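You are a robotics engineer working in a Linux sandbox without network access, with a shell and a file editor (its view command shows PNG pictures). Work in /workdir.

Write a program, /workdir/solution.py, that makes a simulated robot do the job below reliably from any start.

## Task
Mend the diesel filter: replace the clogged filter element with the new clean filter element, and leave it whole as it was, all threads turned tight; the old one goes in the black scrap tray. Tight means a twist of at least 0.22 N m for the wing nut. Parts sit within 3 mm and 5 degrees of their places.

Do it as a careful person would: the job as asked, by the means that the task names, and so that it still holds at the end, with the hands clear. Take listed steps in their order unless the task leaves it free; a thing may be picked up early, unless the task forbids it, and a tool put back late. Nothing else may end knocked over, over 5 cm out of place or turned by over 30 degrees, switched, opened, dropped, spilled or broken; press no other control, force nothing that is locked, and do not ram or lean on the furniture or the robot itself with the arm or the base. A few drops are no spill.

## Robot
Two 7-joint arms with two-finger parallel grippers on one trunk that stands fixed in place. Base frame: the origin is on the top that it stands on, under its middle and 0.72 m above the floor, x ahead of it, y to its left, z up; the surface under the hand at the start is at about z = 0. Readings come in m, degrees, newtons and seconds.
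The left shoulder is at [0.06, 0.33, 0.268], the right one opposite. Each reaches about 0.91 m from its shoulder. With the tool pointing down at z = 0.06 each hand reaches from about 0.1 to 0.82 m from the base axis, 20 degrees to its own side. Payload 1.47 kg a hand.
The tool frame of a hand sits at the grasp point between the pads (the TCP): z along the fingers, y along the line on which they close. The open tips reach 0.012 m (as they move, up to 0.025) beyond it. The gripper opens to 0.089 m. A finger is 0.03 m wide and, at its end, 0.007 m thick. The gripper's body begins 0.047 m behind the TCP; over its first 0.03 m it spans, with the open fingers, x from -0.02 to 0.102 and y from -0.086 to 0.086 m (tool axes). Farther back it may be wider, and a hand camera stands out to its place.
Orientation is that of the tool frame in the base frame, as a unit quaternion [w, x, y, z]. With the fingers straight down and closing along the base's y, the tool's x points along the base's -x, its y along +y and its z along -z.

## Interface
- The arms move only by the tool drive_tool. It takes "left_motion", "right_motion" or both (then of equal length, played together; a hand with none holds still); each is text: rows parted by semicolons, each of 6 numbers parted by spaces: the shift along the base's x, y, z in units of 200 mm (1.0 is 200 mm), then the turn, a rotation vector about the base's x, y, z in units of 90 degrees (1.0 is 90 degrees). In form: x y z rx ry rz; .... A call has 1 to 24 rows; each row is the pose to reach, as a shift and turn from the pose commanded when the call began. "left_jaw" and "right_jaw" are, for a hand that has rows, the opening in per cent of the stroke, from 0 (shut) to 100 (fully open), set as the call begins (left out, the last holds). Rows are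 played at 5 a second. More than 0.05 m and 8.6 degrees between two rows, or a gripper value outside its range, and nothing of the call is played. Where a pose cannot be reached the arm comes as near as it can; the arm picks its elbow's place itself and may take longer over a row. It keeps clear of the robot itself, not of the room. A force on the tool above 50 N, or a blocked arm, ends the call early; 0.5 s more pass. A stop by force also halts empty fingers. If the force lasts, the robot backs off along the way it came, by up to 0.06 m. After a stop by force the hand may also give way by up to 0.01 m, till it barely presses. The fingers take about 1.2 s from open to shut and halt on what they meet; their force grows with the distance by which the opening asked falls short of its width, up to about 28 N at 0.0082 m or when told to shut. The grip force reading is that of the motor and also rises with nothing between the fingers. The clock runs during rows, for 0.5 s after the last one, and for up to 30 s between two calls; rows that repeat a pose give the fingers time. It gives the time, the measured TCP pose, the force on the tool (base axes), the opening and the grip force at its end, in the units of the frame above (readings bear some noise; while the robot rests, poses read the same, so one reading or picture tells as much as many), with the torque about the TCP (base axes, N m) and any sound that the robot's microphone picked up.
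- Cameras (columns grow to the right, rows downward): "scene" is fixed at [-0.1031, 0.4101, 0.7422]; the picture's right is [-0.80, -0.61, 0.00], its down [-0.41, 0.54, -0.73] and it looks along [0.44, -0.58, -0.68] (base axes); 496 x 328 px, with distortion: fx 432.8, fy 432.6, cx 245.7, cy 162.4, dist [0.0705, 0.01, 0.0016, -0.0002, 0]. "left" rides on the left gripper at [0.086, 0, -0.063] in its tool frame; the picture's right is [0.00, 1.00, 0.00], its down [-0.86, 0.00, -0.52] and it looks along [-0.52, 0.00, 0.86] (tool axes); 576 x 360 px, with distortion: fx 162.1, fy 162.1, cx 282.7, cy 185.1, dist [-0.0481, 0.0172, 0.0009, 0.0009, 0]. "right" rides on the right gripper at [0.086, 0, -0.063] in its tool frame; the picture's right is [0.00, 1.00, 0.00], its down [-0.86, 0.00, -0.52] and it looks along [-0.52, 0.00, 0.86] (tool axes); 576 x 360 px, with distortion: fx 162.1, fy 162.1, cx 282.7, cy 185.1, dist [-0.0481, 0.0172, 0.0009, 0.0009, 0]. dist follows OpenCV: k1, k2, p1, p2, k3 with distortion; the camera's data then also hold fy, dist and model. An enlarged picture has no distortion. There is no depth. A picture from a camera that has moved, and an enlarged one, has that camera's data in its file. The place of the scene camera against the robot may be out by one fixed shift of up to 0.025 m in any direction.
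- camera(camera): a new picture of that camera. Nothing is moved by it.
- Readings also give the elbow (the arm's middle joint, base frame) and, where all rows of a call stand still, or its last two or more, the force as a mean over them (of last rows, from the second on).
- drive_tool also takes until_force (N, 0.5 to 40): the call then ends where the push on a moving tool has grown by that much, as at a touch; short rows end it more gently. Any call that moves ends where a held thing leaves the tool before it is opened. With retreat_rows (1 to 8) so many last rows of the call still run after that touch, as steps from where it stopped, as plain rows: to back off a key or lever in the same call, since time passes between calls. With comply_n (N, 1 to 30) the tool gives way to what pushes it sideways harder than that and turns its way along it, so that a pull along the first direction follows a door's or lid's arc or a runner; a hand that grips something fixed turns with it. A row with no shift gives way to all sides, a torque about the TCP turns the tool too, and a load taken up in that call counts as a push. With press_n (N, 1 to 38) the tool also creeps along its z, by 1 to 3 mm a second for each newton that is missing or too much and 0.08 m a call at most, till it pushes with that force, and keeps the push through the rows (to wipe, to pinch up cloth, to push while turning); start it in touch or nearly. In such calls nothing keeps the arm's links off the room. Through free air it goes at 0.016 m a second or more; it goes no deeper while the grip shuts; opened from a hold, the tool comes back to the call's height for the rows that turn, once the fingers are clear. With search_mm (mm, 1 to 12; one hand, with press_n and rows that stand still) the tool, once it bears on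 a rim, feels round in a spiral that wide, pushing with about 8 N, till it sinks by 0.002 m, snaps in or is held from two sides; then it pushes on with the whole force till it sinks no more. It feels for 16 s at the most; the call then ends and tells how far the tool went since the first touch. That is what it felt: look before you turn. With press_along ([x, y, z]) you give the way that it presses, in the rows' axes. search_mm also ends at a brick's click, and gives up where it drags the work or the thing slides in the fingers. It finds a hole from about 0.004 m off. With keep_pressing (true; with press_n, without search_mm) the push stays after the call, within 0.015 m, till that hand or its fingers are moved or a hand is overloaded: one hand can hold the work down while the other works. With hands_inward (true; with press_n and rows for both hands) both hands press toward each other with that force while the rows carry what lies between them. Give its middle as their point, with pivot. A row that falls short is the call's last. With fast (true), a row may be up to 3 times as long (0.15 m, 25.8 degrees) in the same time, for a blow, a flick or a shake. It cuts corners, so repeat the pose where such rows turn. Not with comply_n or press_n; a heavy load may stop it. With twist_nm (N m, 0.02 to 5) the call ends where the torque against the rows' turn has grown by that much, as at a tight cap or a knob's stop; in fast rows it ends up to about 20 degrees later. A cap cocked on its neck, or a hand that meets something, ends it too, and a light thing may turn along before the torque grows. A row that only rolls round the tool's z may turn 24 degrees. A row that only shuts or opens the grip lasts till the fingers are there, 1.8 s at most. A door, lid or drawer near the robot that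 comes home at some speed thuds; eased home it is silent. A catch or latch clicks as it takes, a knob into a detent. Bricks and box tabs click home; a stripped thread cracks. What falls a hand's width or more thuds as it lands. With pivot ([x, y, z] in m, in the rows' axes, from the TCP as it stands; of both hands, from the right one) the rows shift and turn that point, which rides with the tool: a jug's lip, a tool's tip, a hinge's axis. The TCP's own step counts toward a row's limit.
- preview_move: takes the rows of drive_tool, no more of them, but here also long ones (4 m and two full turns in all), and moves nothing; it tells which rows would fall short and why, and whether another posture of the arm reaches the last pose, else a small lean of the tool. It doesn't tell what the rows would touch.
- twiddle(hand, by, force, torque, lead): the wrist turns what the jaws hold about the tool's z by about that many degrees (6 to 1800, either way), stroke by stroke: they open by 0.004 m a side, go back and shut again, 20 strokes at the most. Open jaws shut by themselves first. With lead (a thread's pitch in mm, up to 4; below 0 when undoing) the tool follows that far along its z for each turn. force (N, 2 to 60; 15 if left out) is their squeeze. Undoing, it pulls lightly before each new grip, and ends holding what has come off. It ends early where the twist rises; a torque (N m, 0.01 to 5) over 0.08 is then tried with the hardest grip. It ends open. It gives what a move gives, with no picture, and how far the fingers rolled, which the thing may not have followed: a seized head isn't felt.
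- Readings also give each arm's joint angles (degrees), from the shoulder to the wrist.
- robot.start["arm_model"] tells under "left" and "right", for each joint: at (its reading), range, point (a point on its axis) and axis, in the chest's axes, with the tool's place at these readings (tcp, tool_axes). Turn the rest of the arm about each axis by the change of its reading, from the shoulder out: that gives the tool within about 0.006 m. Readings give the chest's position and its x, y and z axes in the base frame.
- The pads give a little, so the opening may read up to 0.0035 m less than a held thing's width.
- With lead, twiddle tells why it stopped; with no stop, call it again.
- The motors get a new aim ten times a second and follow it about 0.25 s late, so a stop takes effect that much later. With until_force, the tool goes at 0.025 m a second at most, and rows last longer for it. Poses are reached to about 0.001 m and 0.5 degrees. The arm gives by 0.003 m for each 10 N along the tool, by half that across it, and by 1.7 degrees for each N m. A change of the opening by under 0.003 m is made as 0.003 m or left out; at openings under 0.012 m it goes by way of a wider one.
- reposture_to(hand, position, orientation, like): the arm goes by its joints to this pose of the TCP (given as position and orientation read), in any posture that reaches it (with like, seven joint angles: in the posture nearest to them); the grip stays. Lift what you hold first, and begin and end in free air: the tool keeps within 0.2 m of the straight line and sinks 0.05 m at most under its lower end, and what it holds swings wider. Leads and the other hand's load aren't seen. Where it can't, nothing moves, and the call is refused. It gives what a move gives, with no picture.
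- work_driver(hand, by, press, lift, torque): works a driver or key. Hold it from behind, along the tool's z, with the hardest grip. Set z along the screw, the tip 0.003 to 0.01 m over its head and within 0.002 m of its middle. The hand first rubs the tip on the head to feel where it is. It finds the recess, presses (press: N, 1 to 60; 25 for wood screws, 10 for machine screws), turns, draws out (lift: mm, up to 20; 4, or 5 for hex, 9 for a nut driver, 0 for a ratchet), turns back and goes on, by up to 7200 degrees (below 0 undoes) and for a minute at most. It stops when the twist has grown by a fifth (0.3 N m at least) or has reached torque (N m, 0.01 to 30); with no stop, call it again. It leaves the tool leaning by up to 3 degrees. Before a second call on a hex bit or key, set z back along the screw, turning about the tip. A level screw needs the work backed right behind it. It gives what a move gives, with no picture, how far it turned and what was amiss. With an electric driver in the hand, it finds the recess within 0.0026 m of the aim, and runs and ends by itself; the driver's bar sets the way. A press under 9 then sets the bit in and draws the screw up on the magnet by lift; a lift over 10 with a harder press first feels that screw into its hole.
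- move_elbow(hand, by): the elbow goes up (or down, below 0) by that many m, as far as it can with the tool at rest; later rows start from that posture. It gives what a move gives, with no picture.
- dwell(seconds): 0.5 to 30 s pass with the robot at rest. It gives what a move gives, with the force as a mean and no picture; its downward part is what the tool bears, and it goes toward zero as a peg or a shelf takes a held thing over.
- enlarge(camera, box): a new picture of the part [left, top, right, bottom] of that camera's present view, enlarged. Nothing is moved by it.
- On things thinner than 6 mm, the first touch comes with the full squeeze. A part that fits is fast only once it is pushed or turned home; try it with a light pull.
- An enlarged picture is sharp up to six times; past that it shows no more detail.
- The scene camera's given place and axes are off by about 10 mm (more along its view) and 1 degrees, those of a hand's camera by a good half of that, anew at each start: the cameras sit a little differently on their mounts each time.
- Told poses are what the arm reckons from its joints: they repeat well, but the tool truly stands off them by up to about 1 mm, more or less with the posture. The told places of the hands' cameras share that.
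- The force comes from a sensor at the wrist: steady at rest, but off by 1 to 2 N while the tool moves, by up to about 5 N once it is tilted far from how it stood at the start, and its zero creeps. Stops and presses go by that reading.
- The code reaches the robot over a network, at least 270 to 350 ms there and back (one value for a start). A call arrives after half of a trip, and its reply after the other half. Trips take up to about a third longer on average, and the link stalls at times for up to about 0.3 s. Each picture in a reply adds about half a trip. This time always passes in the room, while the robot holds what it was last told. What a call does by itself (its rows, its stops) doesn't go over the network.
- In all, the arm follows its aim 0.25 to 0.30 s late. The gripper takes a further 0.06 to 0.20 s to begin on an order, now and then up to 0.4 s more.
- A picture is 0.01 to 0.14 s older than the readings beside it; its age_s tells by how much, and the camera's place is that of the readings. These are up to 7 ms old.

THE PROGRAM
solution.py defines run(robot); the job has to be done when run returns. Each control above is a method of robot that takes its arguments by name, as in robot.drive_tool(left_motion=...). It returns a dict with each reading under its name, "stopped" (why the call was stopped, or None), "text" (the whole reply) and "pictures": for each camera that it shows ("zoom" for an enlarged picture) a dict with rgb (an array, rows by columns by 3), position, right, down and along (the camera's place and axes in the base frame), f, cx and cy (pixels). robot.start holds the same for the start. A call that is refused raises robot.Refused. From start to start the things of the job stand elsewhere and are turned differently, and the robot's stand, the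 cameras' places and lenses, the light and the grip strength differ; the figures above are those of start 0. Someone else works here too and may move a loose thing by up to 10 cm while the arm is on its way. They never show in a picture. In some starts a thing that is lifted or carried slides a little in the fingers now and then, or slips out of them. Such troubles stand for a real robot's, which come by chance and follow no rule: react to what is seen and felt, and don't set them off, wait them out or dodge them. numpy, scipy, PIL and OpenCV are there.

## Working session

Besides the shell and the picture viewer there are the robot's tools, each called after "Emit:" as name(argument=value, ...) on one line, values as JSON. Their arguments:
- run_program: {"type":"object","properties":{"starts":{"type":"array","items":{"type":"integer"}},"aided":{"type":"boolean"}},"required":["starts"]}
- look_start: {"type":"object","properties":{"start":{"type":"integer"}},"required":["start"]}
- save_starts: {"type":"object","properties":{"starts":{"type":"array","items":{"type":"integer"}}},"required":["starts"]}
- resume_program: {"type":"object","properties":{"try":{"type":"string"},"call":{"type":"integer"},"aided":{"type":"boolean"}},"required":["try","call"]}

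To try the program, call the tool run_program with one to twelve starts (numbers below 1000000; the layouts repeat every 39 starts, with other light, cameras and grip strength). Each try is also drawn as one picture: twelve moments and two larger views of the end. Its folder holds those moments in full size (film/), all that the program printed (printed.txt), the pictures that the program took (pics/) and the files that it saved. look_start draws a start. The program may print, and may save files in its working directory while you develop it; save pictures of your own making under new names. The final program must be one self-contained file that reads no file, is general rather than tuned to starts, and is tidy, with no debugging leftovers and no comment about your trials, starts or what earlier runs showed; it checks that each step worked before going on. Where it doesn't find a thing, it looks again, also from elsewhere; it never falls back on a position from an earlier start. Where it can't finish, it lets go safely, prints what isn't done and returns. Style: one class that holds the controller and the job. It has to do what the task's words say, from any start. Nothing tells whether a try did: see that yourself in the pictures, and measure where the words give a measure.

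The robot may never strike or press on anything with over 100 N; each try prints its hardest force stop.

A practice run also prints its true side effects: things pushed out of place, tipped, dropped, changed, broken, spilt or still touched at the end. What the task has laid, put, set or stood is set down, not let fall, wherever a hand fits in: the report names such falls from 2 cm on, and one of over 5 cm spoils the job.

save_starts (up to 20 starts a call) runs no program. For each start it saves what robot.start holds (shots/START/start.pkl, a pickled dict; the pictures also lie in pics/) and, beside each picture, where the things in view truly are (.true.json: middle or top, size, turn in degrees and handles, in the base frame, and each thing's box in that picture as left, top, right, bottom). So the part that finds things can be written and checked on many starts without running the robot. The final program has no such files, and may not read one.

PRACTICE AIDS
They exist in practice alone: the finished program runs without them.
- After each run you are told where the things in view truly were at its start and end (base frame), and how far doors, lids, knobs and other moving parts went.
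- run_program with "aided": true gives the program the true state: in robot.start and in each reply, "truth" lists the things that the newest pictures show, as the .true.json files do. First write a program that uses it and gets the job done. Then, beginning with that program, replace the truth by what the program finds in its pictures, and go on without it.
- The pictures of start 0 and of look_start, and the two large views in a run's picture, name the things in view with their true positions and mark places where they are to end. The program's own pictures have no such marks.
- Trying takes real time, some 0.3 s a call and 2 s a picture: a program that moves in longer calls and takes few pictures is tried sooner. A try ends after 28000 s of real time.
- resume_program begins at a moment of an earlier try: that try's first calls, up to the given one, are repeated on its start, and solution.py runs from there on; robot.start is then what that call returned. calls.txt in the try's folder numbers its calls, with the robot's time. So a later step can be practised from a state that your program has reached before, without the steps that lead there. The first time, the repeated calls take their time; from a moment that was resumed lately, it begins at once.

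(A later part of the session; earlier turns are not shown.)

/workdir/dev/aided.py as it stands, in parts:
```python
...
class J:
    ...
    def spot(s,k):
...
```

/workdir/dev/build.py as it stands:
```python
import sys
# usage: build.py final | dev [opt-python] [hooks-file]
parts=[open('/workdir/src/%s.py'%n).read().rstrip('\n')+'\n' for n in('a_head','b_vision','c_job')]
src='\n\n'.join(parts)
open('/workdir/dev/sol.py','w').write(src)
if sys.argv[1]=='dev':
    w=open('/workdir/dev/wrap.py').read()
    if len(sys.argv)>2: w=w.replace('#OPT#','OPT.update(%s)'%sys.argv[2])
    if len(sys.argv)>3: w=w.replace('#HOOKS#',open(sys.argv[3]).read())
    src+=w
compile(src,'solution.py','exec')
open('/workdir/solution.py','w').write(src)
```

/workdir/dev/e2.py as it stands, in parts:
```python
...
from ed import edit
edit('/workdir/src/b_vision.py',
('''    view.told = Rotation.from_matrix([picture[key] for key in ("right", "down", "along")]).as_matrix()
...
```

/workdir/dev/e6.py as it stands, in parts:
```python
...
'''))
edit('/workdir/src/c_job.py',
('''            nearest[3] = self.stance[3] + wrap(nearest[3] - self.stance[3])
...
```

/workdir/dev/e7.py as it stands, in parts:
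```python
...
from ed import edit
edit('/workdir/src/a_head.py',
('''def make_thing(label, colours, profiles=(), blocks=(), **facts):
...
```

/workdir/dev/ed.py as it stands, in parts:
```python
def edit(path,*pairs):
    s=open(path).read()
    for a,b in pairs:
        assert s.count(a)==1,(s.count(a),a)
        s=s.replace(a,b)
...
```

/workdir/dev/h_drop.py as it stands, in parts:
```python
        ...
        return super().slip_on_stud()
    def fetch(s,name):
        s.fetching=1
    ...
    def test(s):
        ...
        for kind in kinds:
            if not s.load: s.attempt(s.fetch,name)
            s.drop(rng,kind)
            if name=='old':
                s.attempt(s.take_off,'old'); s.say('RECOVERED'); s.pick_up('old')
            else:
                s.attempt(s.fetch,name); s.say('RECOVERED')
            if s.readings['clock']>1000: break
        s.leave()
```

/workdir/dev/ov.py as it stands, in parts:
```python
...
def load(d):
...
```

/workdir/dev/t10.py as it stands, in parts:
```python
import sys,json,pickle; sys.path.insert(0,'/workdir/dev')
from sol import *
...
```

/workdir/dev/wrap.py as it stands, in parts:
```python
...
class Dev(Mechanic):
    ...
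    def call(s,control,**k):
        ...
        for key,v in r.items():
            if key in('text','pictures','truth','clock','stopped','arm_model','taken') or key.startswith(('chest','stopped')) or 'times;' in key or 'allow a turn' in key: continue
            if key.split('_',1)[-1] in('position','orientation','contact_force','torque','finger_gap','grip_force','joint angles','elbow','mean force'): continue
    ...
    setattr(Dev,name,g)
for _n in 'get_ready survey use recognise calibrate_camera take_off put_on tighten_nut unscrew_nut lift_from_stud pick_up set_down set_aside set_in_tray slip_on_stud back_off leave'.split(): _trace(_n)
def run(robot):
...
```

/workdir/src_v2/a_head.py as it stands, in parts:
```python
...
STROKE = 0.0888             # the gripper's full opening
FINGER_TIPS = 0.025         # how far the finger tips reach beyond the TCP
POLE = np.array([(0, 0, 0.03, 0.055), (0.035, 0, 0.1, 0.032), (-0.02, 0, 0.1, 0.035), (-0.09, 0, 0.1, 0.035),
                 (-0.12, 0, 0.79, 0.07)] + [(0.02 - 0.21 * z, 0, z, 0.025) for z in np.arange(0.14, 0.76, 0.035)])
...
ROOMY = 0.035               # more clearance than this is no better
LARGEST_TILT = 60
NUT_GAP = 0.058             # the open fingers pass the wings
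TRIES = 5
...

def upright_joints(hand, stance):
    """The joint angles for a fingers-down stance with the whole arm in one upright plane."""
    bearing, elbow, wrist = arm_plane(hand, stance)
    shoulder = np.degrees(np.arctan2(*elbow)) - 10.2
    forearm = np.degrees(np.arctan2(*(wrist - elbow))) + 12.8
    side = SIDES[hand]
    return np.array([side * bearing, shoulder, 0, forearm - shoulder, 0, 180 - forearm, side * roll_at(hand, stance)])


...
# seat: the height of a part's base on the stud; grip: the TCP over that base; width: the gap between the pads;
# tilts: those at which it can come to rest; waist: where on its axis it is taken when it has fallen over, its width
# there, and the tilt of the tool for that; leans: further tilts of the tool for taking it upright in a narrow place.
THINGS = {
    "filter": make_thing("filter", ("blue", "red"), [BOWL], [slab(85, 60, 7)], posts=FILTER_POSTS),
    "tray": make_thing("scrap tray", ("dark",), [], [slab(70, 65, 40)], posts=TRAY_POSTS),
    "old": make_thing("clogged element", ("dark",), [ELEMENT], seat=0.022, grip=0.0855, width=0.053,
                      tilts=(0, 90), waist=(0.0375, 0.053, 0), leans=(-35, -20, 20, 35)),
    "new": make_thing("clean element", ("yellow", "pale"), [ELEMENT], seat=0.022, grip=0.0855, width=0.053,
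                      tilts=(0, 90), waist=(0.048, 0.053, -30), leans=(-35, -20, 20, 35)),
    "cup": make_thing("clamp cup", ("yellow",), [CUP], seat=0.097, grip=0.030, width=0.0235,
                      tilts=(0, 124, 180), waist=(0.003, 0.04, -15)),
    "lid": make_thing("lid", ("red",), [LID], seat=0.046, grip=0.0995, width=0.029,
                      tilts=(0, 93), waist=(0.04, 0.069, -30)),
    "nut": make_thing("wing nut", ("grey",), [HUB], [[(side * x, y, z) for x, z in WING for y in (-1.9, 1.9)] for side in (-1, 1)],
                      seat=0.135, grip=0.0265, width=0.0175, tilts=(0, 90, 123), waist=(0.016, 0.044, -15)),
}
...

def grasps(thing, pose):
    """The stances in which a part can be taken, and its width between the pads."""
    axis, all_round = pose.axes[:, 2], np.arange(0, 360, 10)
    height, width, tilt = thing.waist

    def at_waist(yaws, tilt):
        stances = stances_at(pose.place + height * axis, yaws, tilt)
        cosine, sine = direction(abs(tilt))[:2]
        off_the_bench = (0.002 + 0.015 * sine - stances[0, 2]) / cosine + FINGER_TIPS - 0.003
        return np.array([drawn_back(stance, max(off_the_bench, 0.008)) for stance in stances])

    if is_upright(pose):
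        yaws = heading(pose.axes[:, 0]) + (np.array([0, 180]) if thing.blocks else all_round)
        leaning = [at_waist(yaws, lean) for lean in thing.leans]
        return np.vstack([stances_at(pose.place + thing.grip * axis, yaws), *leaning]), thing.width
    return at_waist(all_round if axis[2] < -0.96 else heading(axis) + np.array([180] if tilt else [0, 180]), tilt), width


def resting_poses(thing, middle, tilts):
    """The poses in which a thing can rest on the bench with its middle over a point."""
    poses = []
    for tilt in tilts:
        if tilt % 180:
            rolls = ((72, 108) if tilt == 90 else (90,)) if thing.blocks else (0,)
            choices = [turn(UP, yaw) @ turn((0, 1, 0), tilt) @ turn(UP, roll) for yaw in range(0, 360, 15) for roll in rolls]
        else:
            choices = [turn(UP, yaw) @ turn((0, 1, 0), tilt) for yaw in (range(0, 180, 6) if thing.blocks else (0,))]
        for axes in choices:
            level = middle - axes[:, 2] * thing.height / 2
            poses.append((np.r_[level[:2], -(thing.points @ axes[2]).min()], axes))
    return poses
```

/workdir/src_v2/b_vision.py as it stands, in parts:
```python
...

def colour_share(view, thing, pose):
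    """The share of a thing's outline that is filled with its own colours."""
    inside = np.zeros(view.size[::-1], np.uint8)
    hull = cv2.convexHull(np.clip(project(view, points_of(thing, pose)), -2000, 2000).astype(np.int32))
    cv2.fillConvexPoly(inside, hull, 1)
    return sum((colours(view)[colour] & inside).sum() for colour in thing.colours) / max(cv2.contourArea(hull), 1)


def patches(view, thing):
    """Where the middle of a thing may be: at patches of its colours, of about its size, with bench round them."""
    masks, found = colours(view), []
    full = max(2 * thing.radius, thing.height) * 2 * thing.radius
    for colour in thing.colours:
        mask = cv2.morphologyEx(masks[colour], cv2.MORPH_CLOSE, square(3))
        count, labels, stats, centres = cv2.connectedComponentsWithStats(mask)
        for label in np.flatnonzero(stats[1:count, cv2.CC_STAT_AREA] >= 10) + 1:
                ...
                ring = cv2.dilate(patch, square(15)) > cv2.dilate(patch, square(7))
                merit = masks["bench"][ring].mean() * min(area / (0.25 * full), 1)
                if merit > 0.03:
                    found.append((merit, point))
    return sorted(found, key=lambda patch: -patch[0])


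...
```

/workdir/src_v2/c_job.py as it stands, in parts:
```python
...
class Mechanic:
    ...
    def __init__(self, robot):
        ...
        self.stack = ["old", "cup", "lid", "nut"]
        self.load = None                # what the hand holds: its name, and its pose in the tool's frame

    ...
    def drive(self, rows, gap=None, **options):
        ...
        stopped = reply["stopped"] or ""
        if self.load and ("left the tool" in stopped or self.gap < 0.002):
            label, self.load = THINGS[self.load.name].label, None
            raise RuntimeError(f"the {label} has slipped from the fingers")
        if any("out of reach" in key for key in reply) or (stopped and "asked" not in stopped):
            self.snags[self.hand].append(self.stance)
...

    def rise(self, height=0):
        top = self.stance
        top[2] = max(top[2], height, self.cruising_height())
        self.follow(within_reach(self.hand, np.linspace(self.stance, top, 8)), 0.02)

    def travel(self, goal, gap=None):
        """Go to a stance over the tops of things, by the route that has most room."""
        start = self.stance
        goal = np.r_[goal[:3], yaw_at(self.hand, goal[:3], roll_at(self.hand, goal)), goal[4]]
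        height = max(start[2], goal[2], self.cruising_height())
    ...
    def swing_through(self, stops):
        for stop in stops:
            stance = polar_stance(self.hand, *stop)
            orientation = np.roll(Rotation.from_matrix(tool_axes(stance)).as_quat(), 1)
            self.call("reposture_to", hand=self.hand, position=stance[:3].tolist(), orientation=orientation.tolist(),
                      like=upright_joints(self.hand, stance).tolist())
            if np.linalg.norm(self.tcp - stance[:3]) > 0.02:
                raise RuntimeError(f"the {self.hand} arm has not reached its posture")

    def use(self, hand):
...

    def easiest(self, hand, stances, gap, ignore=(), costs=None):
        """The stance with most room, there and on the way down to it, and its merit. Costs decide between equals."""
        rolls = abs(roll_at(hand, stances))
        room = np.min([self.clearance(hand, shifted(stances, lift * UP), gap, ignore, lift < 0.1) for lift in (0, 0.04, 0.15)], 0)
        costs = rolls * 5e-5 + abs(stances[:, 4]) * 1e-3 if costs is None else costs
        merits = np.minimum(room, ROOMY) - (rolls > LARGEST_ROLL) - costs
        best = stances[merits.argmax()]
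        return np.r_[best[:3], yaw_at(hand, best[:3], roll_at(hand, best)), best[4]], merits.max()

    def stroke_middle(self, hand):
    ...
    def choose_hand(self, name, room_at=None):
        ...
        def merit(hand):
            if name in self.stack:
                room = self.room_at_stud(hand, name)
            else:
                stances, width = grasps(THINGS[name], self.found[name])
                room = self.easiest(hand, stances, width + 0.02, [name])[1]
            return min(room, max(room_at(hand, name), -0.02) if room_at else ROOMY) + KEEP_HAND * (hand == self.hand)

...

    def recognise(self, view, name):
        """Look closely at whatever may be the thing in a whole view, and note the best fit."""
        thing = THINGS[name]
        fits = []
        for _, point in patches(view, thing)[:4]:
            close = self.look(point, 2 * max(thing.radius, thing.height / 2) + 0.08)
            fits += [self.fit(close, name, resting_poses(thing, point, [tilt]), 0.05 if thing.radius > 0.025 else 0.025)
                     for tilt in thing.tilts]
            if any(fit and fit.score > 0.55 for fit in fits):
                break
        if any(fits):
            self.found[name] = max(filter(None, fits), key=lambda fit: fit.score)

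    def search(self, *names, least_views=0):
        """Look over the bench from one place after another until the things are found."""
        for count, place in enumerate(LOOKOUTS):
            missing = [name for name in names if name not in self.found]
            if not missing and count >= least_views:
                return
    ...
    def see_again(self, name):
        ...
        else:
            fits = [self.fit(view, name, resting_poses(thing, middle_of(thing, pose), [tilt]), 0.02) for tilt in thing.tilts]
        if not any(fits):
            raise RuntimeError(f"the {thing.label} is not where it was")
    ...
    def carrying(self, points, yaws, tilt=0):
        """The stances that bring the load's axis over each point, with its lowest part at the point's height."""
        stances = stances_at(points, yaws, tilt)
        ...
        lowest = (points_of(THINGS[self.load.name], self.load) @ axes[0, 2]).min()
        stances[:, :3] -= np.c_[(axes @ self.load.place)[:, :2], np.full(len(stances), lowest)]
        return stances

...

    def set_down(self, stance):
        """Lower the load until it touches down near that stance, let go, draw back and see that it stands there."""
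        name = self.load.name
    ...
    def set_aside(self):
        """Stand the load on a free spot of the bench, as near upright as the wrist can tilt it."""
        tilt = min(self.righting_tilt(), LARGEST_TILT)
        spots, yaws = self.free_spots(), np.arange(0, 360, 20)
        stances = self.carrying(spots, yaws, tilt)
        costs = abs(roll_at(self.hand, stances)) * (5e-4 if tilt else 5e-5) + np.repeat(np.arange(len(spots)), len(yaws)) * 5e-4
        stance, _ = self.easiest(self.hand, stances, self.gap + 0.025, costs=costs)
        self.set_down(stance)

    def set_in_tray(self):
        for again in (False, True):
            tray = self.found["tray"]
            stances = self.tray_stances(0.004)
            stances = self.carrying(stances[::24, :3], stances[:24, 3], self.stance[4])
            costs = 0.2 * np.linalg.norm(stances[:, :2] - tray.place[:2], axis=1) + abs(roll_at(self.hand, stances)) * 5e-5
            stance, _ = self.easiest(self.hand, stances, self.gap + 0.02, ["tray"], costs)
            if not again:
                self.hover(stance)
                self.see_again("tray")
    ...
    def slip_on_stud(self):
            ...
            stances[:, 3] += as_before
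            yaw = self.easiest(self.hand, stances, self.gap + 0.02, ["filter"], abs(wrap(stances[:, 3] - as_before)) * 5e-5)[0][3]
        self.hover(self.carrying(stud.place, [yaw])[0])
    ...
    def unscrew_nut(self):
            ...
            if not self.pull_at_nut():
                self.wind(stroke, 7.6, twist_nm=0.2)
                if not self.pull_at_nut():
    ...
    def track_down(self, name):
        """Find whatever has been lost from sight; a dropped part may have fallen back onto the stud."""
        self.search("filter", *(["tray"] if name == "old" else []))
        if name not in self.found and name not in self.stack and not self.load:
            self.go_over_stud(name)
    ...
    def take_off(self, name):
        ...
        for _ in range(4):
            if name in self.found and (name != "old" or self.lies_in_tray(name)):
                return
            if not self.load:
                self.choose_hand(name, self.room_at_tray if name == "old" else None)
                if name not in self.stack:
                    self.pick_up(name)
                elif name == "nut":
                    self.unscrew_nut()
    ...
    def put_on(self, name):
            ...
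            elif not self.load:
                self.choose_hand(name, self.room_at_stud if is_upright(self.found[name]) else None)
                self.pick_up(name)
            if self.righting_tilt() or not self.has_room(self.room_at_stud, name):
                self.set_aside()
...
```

```bash
cd /workdir && cat > /tmp/p1.py <<'E'
import sys; sys.path.insert(0,'/workdir/dev')
from ed import edit
edit('/workdir/src/a_head.py',
('''FINGER_TIPS = 0.025         # how far the finger tips reach beyond the TCP
''','''FINGER_TIPS = 0.025         # how far the finger tips reach beyond the TCP at most
PAD = 0.015                 # half the width of a finger
'''),
('''LARGEST_TILT = 60
''','''LEAST_TILT, LARGEST_TILT = -33, 60      # beyond these the camera or the wrist would meet the bench
SURE = 0.48                 # a fit with this score ends a search
'''),
('''def upright_joints(hand, stance):
    """The joint angles for a fingers-down stance with the whole arm in one upright plane."""
    bearing, elbow, wrist = arm_plane(hand, stance)
    shoulder = np.degrees(np.arctan2(*elbow)) - 10.2
    forearm = np.degrees(np.arctan2(*(wrist - elbow))) + 12.8
    side = SIDES[hand]
    return np.array([side * bearing, shoulder, 0, forearm - shoulder, 0, 180 - forearm, side * roll_at(hand, stance)])
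''','''def upright_joints(hand, stances):
    """The joint angles with the whole arm in one upright plane; a sideways lean of the tool is left out."""
    bearing, elbow, wrist = arm_plane(hand, stances)
    shoulder = heading(elbow[..., ::-1]) - 10.2
    forearm = heading((wrist - elbow)[..., ::-1]) + 12.8
    roll = roll_at(hand, stances)
    bend = 180 - forearm - stances[..., 4] * np.cos(np.radians(roll))
    return wrap(np.stack([SIDES[hand] * bearing, shoulder, 0 * roll, forearm - shoulder, 0 * roll, bend, SIDES[hand] * roll], -1))


def points_outward(hand, stances):
    """Whether the fingers point straight away from the shoulder. The arm gets there by its joints, as on the way the
    hand lines up with the forearm."""
    return (stances[..., 4] > 10) & (abs(roll_at(hand, stances)) < 4)


def strains_wrist(hand, stances):
    """Whether the wrist would roll too far, or the forearm turn too far about itself for a sideways lean."""
    roll, tilt = roll_at(hand, stances), stances[:, 4]
    twisted = abs(tilt * np.sin(np.radians(roll))) > 1.7 * upright_joints(hand, stances)[:, 5]
    return (abs(roll) > LARGEST_ROLL) | (twisted & (abs(tilt) > 10) & ~points_outward(hand, stances))
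'''),
('''# tilts: those at which it can come to rest; waist: where on its axis it is taken when it has fallen over, its width
# there, and the tilt of the tool for that; leans: further tilts of the tool for taking it upright in a narrow place.
''','''# tilts: those at which it can come to rest; rights: a tilt from which it falls back upright; waist: where on its axis
# it is taken when it has fallen over, and its width there; leans: tilts of the tool for taking it in a narrow place.
'''),
("tilts=(0, 90), waist=(0.0375, 0.053, 0), leans","tilts=(0, 90), rights=28, waist=(0.0375, 0.053), leans"),
("tilts=(0, 90), waist=(0.048, 0.053, -30), leans","tilts=(0, 90), rights=10, waist=(0.048, 0.053), leans"),
("tilts=(0, 124, 180), waist=(0.003, 0.04, -15))","tilts=(0, 123, 180), rights=40, waist=(0.002, 0.04))"),
("tilts=(0, 93), waist=(0.04, 0.069, -30))","tilts=(0, 93), rights=10, waist=(0.04, 0.069))"),
("tilts=(0, 90, 123), waist=(0.016, 0.044, -15))","tilts=(0, 90, 123), rights=30, waist=(0.0144, 0.045))"),
('''def grasps(thing, pose):
    """The stances in which a part can be taken, and its width between the pads."""
    axis, all_round = pose.axes[:, 2], np.arange(0, 360, 10)
    height, width, tilt = thing.waist

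    def at_waist(yaws, tilt):
        stances = stances_at(pose.place + height * axis, yaws, tilt)
        cosine, sine = direction(abs(tilt))[:2]
        off_the_bench = (0.002 + 0.015 * sine - stances[0, 2]) / cosine + FINGER_TIPS - 0.003
        return np.array([drawn_back(stance, max(off_the_bench, 0.008)) for stance in stances])

    if is_upright(pose):
        yaws = heading(pose.axes[:, 0]) + (np.array([0, 180]) if thing.blocks else all_round)
        leaning = [at_waist(yaws, lean) for lean in thing.leans]
        return np.vstack([stances_at(pose.place + thing.grip * axis, yaws), *leaning]), thing.width
    return at_waist(all_round if axis[2] < -0.96 else heading(axis) + np.array([180] if tilt else [0, 180]), tilt), width
''','''def next_rest(thing, tilt, largest_turn):
    """The most upright tilt at which a fallen part can be left after turning it by so much at most."""
    return next((rest for rest in (thing.rights, thing.tilts[1]) if tilt - rest <= largest_turn), 360 - thing.tilts[1])


def waist_grasps(thing, pose, yaws, tilt):
    """Stances that have a part's waist as deep between the pads as the surface under it allows."""
    height, width = thing.waist
    waist = pose.place + height * pose.axes[:, 2]
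    depth = min((waist[2] - points_of(thing, pose)[:, 2].min() - 0.0005) / direction(abs(tilt)).sum(), PAD)
    tips = FINGER_TIPS + 0.0004 - 2.5 * (width - 0.018) ** 2
    stances = stances_at(waist, yaws, tilt)
    stances[:, :3] += tool_axes(stances) @ (np.sign(tilt) * (PAD - depth), 0, depth - tips)
    return stances


def grasps(thing, pose):
    """The stances in which a part can be taken, their costs, and the part's width between the pads."""
    axis, tilt, all_round = pose.axes[:, 2], tilt_of(pose), np.arange(0, 360, 10)
    if is_upright(pose):
        yaws = heading(pose.axes[:, 0]) + (np.array([0, 180]) if thing.blocks else all_round)
        best, leans, width = stances_at(pose.place + thing.grip * axis, yaws), thing.leans, thing.width
    else:
        yaws = heading(axis) + (all_round if tilt > 165 else np.array([0, 180]))
        turning = tilt - next_rest(thing, tilt, LARGEST_TILT - LEAST_TILT + 3)
        best = waist_grasps(thing, pose, yaws if tilt > 165 else yaws[1:], np.clip(LARGEST_TILT - round(turning), LEAST_TILT, 0))
        leans, width = (0, -20, 20, 35), thing.waist[1]
    stances = np.vstack([best, *[waist_grasps(thing, pose, yaws, lean) for lean in leans]])
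    return stances, (np.arange(len(stances)) >= len(best)) * (0.015 + 4e-4 * abs(stances[:, 4])), width
'''),
('''def resting_poses(thing, middle, tilts):
    """The poses in which a thing can rest on the bench with its middle over a point."""
    poses = []
    for tilt in tilts:
        if tilt % 180:
            rolls = ((72, 108) if tilt == 90 else (90,)) if thing.blocks else (0,)
            choices = [turn(UP, yaw) @ turn((0, 1, 0), tilt) @ turn(UP, roll) for yaw in range(0, 360, 15) for roll in rolls]
        else:
            choices = [turn(UP, yaw) @ turn((0, 1, 0), tilt) for yaw in (range(0, 180, 6) if thing.blocks else (0,))]
        for axes in choices:
            level = middle - axes[:, 2] * thing.height / 2
            poses.append((np.r_[level[:2], -(thing.points @ axes[2]).min()], axes))
    return poses
''','''def resting_poses(thing, point, tilt):
    """The poses in which a thing can rest at that tilt with its middle over a point of the surface under it."""
    if tilt % 180:
        rolls = (72, 90, 108) if thing.blocks and tilt == 90 else (90,)
        choices = [turn(UP, yaw) @ turn((0, 1, 0), tilt) @ turn(UP, roll) for yaw in range(0, 360, 15) for roll in rolls]
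    else:
        choices = [turn(UP, yaw) @ turn((0, 1, 0), tilt) for yaw in (range(0, 180, 6) if thing.blocks else (0,))]
    return [(point - np.r_[axes[:2, 2] * thing.height / 2, (thing.points @ axes[2]).min()], axes) for axes in choices]


def lies_over(point, thing, pose):
    """Whether a point is over the footprint of the tray or of the filter's plate."""
    return np.all(abs((point - pose.place) @ pose.axes)[:2] < np.max(thing.blocks[0], 0)[:2] / 1000)
'''),
('posts=FILTER_POSTS)','posts=FILTER_POSTS, floor=0.007)'),
('posts=TRAY_POSTS)','posts=TRAY_POSTS, floor=0.0045)'),
)
edit('/workdir/src/b_vision.py',
('''def colour_share(view, thing, pose):
    """The share of a thing's outline that is filled with its own colours."""
    inside = np.zeros(view.size[::-1], np.uint8)
    hull = cv2.convexHull(np.clip(project(view, points_of(thing, pose)), -2000, 2000).astype(np.int32))
    cv2.fillConvexPoly(inside, hull, 1)
    return sum((colours(view)[colour] & inside).sum() for colour in thing.colours) / max(cv2.contourArea(hull), 1)


def patches(view, thing):
    """Where the middle of a thing may be: at patches of its colours, of about its size, with bench round them."""
    masks, found = colours(view), []
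    full = max(2 * thing.radius, thing.height) * 2 * thing.radius
    for colour in thing.colours:
        mask = cv2.morphologyEx(masks[colour], cv2.MORPH_CLOSE, square(3))
''','''def silhouette(view, thing, pose):
    """The mask of a thing's convex outline, and the area of that outline, also beyond the picture."""
    hull = cv2.convexHull(np.clip(project(view, points_of(thing, pose)), -2000, 2000).astype(np.int32))
    return cv2.fillConvexPoly(np.zeros(view.size[::-1], np.uint8), hull, 1), max(cv2.contourArea(hull), 1)


def colour_share(view, thing, pose):
    """The share of a thing's outline that is filled with its own colours."""
    inside, area = silhouette(view, thing, pose)
    return sum((colours(view)[colour] & inside).sum() for colour in thing.colours) / area


def patches(view, thing, known):
    """Where the middle of a thing may be: at patches of its colours, of about its size, that are no part of the known
    things and have bench or those things round them."""
    masks, found = colours(view), []
    ground, taken = masks["bench"].astype(float), np.zeros_like(masks["bench"])
    for name, pose in known.items():
        inside = cv2.dilate(silhouette(view, THINGS[name], pose)[0], square(5))
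        ground = np.maximum(ground, 0.4 * inside)
        if name != "filter":
            taken |= inside & (masks["dark"] if name == "tray" else 1)
    full = max(2 * thing.radius, thing.height) * 2 * thing.radius
    for colour in thing.colours:
        mask = cv2.morphologyEx(masks[colour] & (1 - taken), cv2.MORPH_CLOSE, square(3))
'''),
('merit = masks["bench"][ring].mean() *','merit = ground[ring].mean() *'),
('    return sorted(found, key=lambda patch: -patch[0])\n','    return [point for _, point in sorted(found, key=lambda patch: -patch[0])]\n'),
)
edit('/workdir/src/c_job.py',
('''        self.load = None                # what''','''        self.scrapped = False           # whether the clogged element has been set down in the tray
        self.load = None                # what'''),
('''        if self.load and ("left the tool" in stopped or self.gap < 0.002):
            label, self.load = THINGS[self.load.name].label, None
            raise RuntimeError(f"the {label} has slipped from the fingers")
''','''        if "left the tool" in stopped or (self.load and self.gap < 0.002):
            self.load = None
            raise RuntimeError("the part has slipped from the fingers")
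'''),
('''    def rise(self, height=0):
        top = self.stance
        top[2] = max(top[2], height, self.cruising_height())
        self.follow(within_reach(self.hand, np.linspace(self.stance, top, 8)), 0.02)

    def travel(self, goal, gap=None):
        """Go to a stance over the tops of things, by the route that has most room."""
        start = self.stance
''','''    def swing_to(self, stance):
        """Go to a stance by the joints, ending with the whole arm in one upright plane."""
        orientation = np.roll(Rotation.from_matrix(tool_axes(stance)).as_quat(), 1)
        self.call("reposture_to", hand=self.hand, position=stance[:3].tolist(), orientation=orientation.tolist(),
                  like=upright_joints(self.hand, stance).tolist())
        if np.linalg.norm(self.tcp - stance[:3]) > 0.02:
            raise RuntimeError(f"the {self.hand} arm has not reached its posture")

    def rise(self, height=0):
        top = self.stance
        top[2] = max(top[2], height, self.cruising_height())
        self.follow(within_reach(self.hand, np.linspace(self.stance, top, 8)), 0.02)
        if points_outward(self.hand, top) or top[4] > 45:
            self.swing_to(np.r_[self.stance[:4], 0])

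    def travel(self, goal, gap=None):
        """Go to a stance over the tops of things, by the route that has most room."""
        if points_outward(self.hand, self.stance) or self.stance[4] > 45:
            self.rise()
        if points_outward(self.hand, goal):
            above = np.r_[goal[:2], self.cruising_height(), goal[3:]]
            self.travel(np.r_[above[:4], 0], gap)
            self.swing_to(above)
            self.follow(goal, 0.02)
            return
        start = self.stance
'''),
('''        for stop in stops:
            stance = polar_stance(self.hand, *stop)
            orientation = np.roll(Rotation.from_matrix(tool_axes(stance)).as_quat(), 1)
            self.call("reposture_to", hand=self.hand, position=stance[:3].tolist(), orientation=orientation.tolist(),
                      like=upright_joints(self.hand, stance).tolist())
            if np.linalg.norm(self.tcp - stance[:3]) > 0.02:
                raise RuntimeError(f"the {self.hand} arm has not reached its posture")
''','''        for stop in stops:
            self.swing_to(polar_stance(self.hand, *stop))
'''),
('''    def easiest(self, hand, stances, gap, ignore=(), costs=None):
        """The stance with most room, there and on the way down to it, and its merit. Costs decide between equals."""
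        rolls = abs(roll_at(hand, stances))
        room = np.min([self.clearance(hand, shifted(stances, lift * UP), gap, ignore, lift < 0.1) for lift in (0, 0.04, 0.15)], 0)
        costs = rolls * 5e-5 + abs(stances[:, 4]) * 1e-3 if costs is None else costs
        merits = np.minimum(room, ROOMY) - (rolls > LARGEST_ROLL) - costs
        best = stances[merits.argmax()]
        return np.r_[best[:3], yaw_at(hand, best[:3], roll_at(hand, best)), best[4]], merits.max()
''','''    def room(self, hand, stances, gap, ignore=()):
        """For each stance, the room there and on the way down to it; far below 0 where it strains the wrist."""
        on_the_way = [shifted(stances, 0.15 * UP), shifted(stances, 0.18 * UP) * (1, 1, 1, 1, 0)]
        rooms = [self.clearance(hand, shifted(stances, lift * UP), gap, ignore) for lift in (0, 0.04)]
        rooms += [self.clearance(hand, above, gap, ignore, reach=False) for above in on_the_way[:1 + stances[:, 4].any()]]
        return np.minimum(np.min(rooms, 0), ROOMY) - strains_wrist(hand, stances)

    def easiest(self, hand, stances, gap, ignore=(), costs=0):
        """The stance with most room and its merit; the costs and the roll of the wrist count against that room."""
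        merits = self.room(hand, stances, gap, ignore) - costs - 5e-5 * abs(roll_at(hand, stances))
        best = stances[merits.argmax()]
        return np.r_[best[:3], yaw_at(hand, best[:3], roll_at(hand, best)), best[4]], merits.max()

    def best_grasp(self, hand, name, ignore=()):
        stances, costs, width = grasps(THINGS[name], self.found[name])
        return self.easiest(hand, stances, width + 0.025, [name, *ignore], costs)
'''),
('''            if name in self.stack:
                room = self.room_at_stud(hand, name)
            else:
                stances, width = grasps(THINGS[name], self.found[name])
                room = self.easiest(hand, stances, width + 0.02, [name])[1]
''','''            room = self.room_at_stud(hand, name) if name in self.stack else self.best_grasp(hand, name)[1]
'''),
('''    def recognise(self, view, name):
        """Look closely at whatever may be the thing in a whole view, and note the best fit."""
        thing = THINGS[name]
        fits = []
        for _, point in patches(view, thing)[:4]:
            close = self.look(point, 2 * max(thing.radius, thing.height / 2) + 0.08)
            fits += [self.fit(close, name, resting_poses(thing, point, [tilt]), 0.05 if thing.radius > 0.025 else 0.025)
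                     for tilt in thing.tilts]
            if any(fit and fit.score > 0.55 for fit in fits):
                break
        if any(fits):
            self.found[name] = max(filter(None, fits), key=lambda fit: fit.score)

    def search(self, *names, least_views=0):
        """Look over the bench from one place after another until the things are found."""
        for count, place in enumerate(LOOKOUTS):
            missing = [name for name in names if name not in self.found]
''','''    def fits_at_rest(self, view, name, point, reach):
        """The fits for each way in which a thing can rest near a point: on the bench, the tray or the filter's plate."""
        floors = [THINGS[under].floor for under in ("tray", "filter")
                  if under in self.found and under != name and lies_over(point, THINGS[under], self.found[under])]
        point = np.r_[point[:2], max(floors, default=0)]
        return [self.fit(view, name, resting_poses(THINGS[name], point, tilt), reach) for tilt in THINGS[name].tilts]

    def recognise(self, view, name):
        """Look closely at whatever may be the thing in a whole view, and note the best fit."""
        thing, fits = THINGS[name], [self.found.pop(name, None)]
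        points = patches(view, thing, self.found)[:4]
        if name == "old":
            points.append(self.found["tray"].place + 0.03 * UP)
        for point in points:
            close = self.look(point, 2 * max(thing.radius, thing.height / 2) + 0.08)
            fits += self.fits_at_rest(close, name, point, 0.05 if thing.radius > 0.025 else 0.025)
            if any(fit and fit.score > 0.55 for fit in fits):
                break
        if any(fits):
            self.found[name] = max(filter(None, fits), key=lambda fit: fit.score)

    def search(self, *names, least_views=0):
        """Look over the bench from one place after another until the things are found for sure."""
        names = [name for name in names if name not in self.found]
        for count, place in enumerate(LOOKOUTS):
            missing = [name for name in names if name not in self.found or self.found[name].score < SURE]
'''),
('''            fits = [self.fit(view, name, resting_poses(thing, middle_of(thing, pose), [tilt]), 0.02) for tilt in thing.tilts]
''','''            fits = self.fits_at_rest(view, name, middle_of(thing, pose), 0.02)
'''),
('''        thing = THINGS[name]
        stances, width = grasps(thing, self.found[name])
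        for _ in range(3):
            stance, merit = self.easiest(self.hand, stances, width + 0.025, [name])
            if merit < -0.06:
                raise RuntimeError(f"there is no room to take the {thing.label}")
            self.travel(drawn_back(stance, 0.055), width + 0.025)
            self.see_again(name)
            stances, width = grasps(thing, self.found[name])
            nearest = stances[abs(wrap(stances[:, 3:] - stance[3:])).sum(1).argmin()]
            if np.all(abs(wrap(nearest[3:] - stance[3:])) < 20) and self.gap > width + 0.015:
                break
''','''        thing = THINGS[name]
        for _ in range(3):
            stance, merit = self.best_grasp(self.hand, name)
            if merit < -0.05:
                raise RuntimeError(f"there is no room to take the {thing.label}")
            self.travel(drawn_back(stance, 0.055), grasps(thing, self.found[name])[2] + 0.025)
            self.see_again(name)
            stances, _, width = grasps(thing, self.found[name])
            nearest = stances[abs(wrap(stances[:, 3:] - stance[3:])).sum(1).argmin()]
            if np.all(abs(wrap(nearest[3:] - stance[3:])) < 20) and self.gap > width + 0.015:
                break
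'''),
('''    def set_down(self, stance):
''','''    def fetch(self, name):
        """Take a part from the bench, first setting a loose neighbour aside if that is in the way."""
        merit = self.best_grasp(self.hand, name)[1]
        for other in ("nut", "cup", "lid", "new"):
            if merit < 0 and other in self.found and self.best_grasp(self.hand, name, [other])[1] > merit + 0.015:
                self.pick_up(other)
                self.set_aside()
                break
        self.pick_up(name)

    def set_down(self, stance):
'''),
('''        """Stand the load on a free spot of the bench, as near upright as the wrist can tilt it."""
        tilt = min(self.righting_tilt(), LARGEST_TILT)
        spots, yaws = self.free_spots(), np.arange(0, 360, 20)
        stances = self.carrying(spots, yaws, tilt)
        costs = abs(roll_at(self.hand, stances)) * (5e-4 if tilt else 5e-5) + np.repeat(np.arange(len(spots)), len(yaws)) * 5e-4
        stance, _ = self.easiest(self.hand, stances, self.gap + 0.025, costs=costs)
        self.set_down(stance)
''','''        """Stand the load on a free spot. If the wrist cannot tilt it upright, lay it there turned for a better hold."""
        thing, tilt, rest = THINGS[self.load.name], self.righting_tilt(), 0
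        if tilt > LARGEST_TILT:
            rest = next_rest(thing, tilt, LARGEST_TILT + 4)
            tilt = np.clip(tilt - rest * (rest > thing.rights), LEAST_TILT, LARGEST_TILT)
        spots, rolls = self.free_spots(), [0] if tilt > 10 else np.arange(-LARGEST_ROLL, LARGEST_ROLL + 1, 20)
        stances = np.vstack([self.carrying(spot, yaw_at(self.hand, spot, np.array(rolls)), tilt) for spot in spots])
        costs = np.repeat(np.arange(len(spots)), len(rolls)) * 5e-4
        if rest > thing.rights:
            next_yaws = heading(tool_axes(stances) @ self.load.axes[:, 2]) + 180
            next_holds = np.c_[stances[:, :3], next_yaws, np.full(len(stances), -25)]
            costs += 2e-4 * abs(roll_at(self.hand, next_holds)) - self.room(self.hand, next_holds, self.gap + 0.025).clip(-0.1)
        self.set_down(self.easiest(self.hand, stances, self.gap + 0.025, costs=costs)[0])
'''),
('''            costs = 0.2 * np.linalg.norm(stances[:, :2] - tray.place[:2], axis=1) + abs(roll_at(self.hand, stances)) * 5e-5
''','''            costs = 0.2 * np.linalg.norm(stances[:, :2] - tray.place[:2], axis=1)
'''),
('''        self.set_down(stance)

    def lies_in_tray(self, name):
        tray = self.found["tray"]
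        return np.all(abs((middle_of(THINGS[name], self.found[name]) - tray.place) @ tray.axes) < (0.06, 0.06, 0.05))
''','''        self.set_down(stance)
        self.scrapped = True

    def is_put_away(self, name):
        """Whether a part lies on the bench, or the clogged element in the tray. If that has fallen in, it is set anew."""
        if name not in self.found or name != "old":
            return name in self.found
        middle = middle_of(THINGS[name], self.found[name])
        inside = lies_over(middle, THINGS["tray"], self.found["tray"]) and middle[2] < 0.05
        return inside and (self.scrapped or self.best_grasp(self.hand, name)[1] < -0.02)
'''),
('''        self.search("filter", *(["tray"] if name == "old" else []))
''','''        if self.load and self.load.name != name:
            self.set_aside()
        self.search("filter", *(["tray"] if name == "old" else []))
'''),
('''            if name in self.found and (name != "old" or self.lies_in_tray(name)):
''','''            if self.is_put_away(name):
'''),
('''                if name not in self.stack:
                    self.pick_up(name)
''','''                if name not in self.stack:
                    self.fetch(name)
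'''),
('''is_upright(self.found[name]) else None)
                self.pick_up(name)
''','''is_upright(self.found[name]) else None)
                self.fetch(name)
'''),
('''                self.wind(stroke, 7.6, twist_nm=0.2)''','''                self.wind(min(stroke, 180), 7.6, twist_nm=0.2)'''),
('''abs(wrap(stances[:, 3] - as_before)) * 5e-5)''','''abs(wrap(stances[:, 3] - as_before)) * 1e-4)'''),
)
edit('/workdir/dev/h_drop.py',
('def fetch(s,name):','def get(s,name):'),
("if not s.load: s.attempt(s.fetch,name)","if not s.load: s.attempt(s.get,name)"),
("s.attempt(s.fetch,name); s.say('RECOVERED')","s.attempt(s.get,name); s.say('RECOVERED')"),
("s.pick_up('old')","s.pick_up('old'); s.scrapped=False"),
("if s.readings['clock']>1000: break","if s.readings['clock']>1100: break"),
)
edit('/workdir/dev/wrap.py',
("'times;' in key or","'times;' in key or 'hardest press' in key or 'stops so far' in key or"),
("lift_from_stud pick_up","lift_from_stud fetch pick_up"),
("#HOOKS#","    def swing_to(s,st):\n        super().swing_to(st)\n        if s.readings['clock']>40 and s.tag!='use': s.say('  swung',s.state(),s.reading('joint angles'))\n#HOOKS#"),
)
E
python3 /tmp/p1.py && python3 dev/build.py final && cat > dev/t13.py <<'E'
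import sys,pickle; sys.path.insert(0,'/workdir/dev')
from t10 import *
import ov
np.set_printoptions(precision=1,suppress=True,linewidth=200)
m,th=mech(0)
for name in ('nut','cup','lid','new','old'):
    t=THINGS[name]
    for tilt in t.tilts:
        p=make_pose(*resting_poses(t,np.array([0.4,-0.1,0]),tilt)[1 if name=='nut' and tilt==90 else 0]); m.found[name]=p
        st,c,w=grasps(t,p); b,me=m.best_grasp('right',name)
        m.hand='right'; m.load=SimpleNamespace(name=name,place=(p.place-b[:3])@tool_axes(b),axes=tool_axes(b).T@p.axes)
        m.bare|=np.linalg.norm(MAP-(0.4,0,0),axis=-1)<0.3; del m.found[name]
        m.set_down=lambda s: print('   -> set down',s[:3]*1000,'roll %.0f tilt %.0f'%(roll_at('right',s),s[4]),'part tilt %.0f'%tilt_of(make_pose(0,tool_axes(s)@m.load.axes)))
        print(name,tilt,len(st),'first',st[0]*(1000,1000,1000,1,1),'best',b*(1000,1000,1000,1,1),'roll %.0f merit %.0f'%(roll_at('right',b),me*1000),'R %.0f'%m.righting_tilt())
        m.set_aside(); m.load=None
E
python3 dev/t13.py
```

```text
nut 0 2 first [ 400.  -100.    26.5    0.     0. ] best [ 400.  -100.    26.5 -180.     0. ] roll 34 merit 33 R 0
   -> set down [400.  -20.   26.5] roll -10 tilt 0 part tilt 0
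nut 90 9 first [ 402.9 -100.    24.1  180.     0. ] best [ 402.9 -100.    24.1 -180.     0. ] roll 34 merit 33 R 90
   -> set down [416.2  85.5  24.5] roll 0 tilt 60 part tilt 30
nut 123 9 first [ 403.9 -100.    28.4  180.   -33. ] best [ 403.9 -100.    28.4 -180.   -33. ] roll 34 merit 25 R 90
   -> set down [410.2  78.6  17.3] roll 0 tilt 60 part tilt 30
cup 0 36 first [ 400. -100.   30.    0.    0.] best [ 400. -100.   30. -150.    0.] roll 4 merit 35 R 0
   -> set down [400. -20.  30.] roll -10 tilt 0 part tilt 0
cup 123 9 first [ 397.6 -100.    28.6  180.   -23. ] best [ 397.6 -100.    28.6 -180.   -23. ] roll 34 merit 33 R 100
   -> set down [414.1  83.1  18.3] roll 0 tilt 60 part tilt 40
cup 180 180 first [ 400.  -100.    24.7    0.     0. ] best [ 400.  -100.    24.7 -150.     0. ] roll 4 merit 35 R 180
   -> set down [424.9  44.8  23.7] roll 0 tilt 57 part tilt 123
lid 0 36 first [ 400.  -100.    99.5    0.     0. ] best [ 400.  -100.    99.5 -150.     0. ] roll 4 merit 35 R 0
   -> set down [400.  -20.   99.5] roll -10 tilt 0 part tilt 0
lid 93 9 first [ 397. -100.   41.  180.  -23.] best [ 397. -100.   41. -180.  -23.] roll 34 merit 33 R 70
   -> set down [432.5  52.6  46.7] roll 0 tilt 60 part tilt 10
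new 0 180 first [ 400.  -100.    85.5    0.     0. ] best [ 400.  -100.    85.5 -150.     0. ] roll 4 merit 35 R 0
   -> set down [400.  -20.   85.5] roll -10 tilt 0 part tilt 0
new 90 9 first [ 413.  -100.    33.9  180.   -20. ] best [ 413.  -100.    33.9 -180.   -20. ] roll 33 merit 33 R 70
   -> set down [381.6 -88.8  55.6] roll 0 tilt 60 part tilt 10
old 0 180 first [ 400.  -100.    85.5    0.     0. ] best [ 400.  -100.    85.5 -150.     0. ] roll 4 merit 35 R 0
   -> set down [400.  -20.   85.5] roll -10 tilt 0 part tilt 0
old 90 9 first [ 400.3 -100.    34.3  180.    -2. ] best [ 400.3 -100.    34.3 -180.    -2. ] roll 34 merit 33 R 88
   -> set down [407.7  38.2  49.5] roll 0 tilt 60 part tilt 28
```

```bash
cd /workdir && python3 - <<'E'
import sys; sys.path.insert(0,'/workdir/dev')
from ed import edit
edit('/workdir/src/c_job.py',
('''        stances[:, :3] -= np.c_[(axes @ self.load.place)[:, :2], np.full(len(stances), lowest)]
''','''        centre = middle_of(THINGS[self.load.name], self.load) if self.righting_tilt() else self.load.place
        stances[:, :3] -= np.c_[(axes @ centre)[:, :2], np.full(len(stances), lowest)]
'''),
("bring the load's axis over each point,","bring the load over each point,"))
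edit('/workdir/dev/h_drop.py',("['clock']>1100","['clock']>1300"))
E
python3 dev/build.py dev "dict(jpg=1,main='test',plan={0:('nut',[2,1,0,2,1,2]),3:('nut',[0,1,2,0,1,2]),4:('nut',[1,0,2,1,2,0]),7:('nut',[2,2,1,0,1,0]),8:('cup',[2,0,1,0,1,0]),10:('cup',[0,1,0,1,2,0]),15:('cup',[1,0,1,0,1,0]),5:('lid',[2,1,0,2,1,0]),11:('lid',[1,2,0,1,2,0]),16:('new',[2,1,1,2,1,2,1,1]),21:('new',[0,1,0,1,0,1]),29:('old',[0,1,2,0,1])})" dev/h_drop.py
```

```text
(no output)
```

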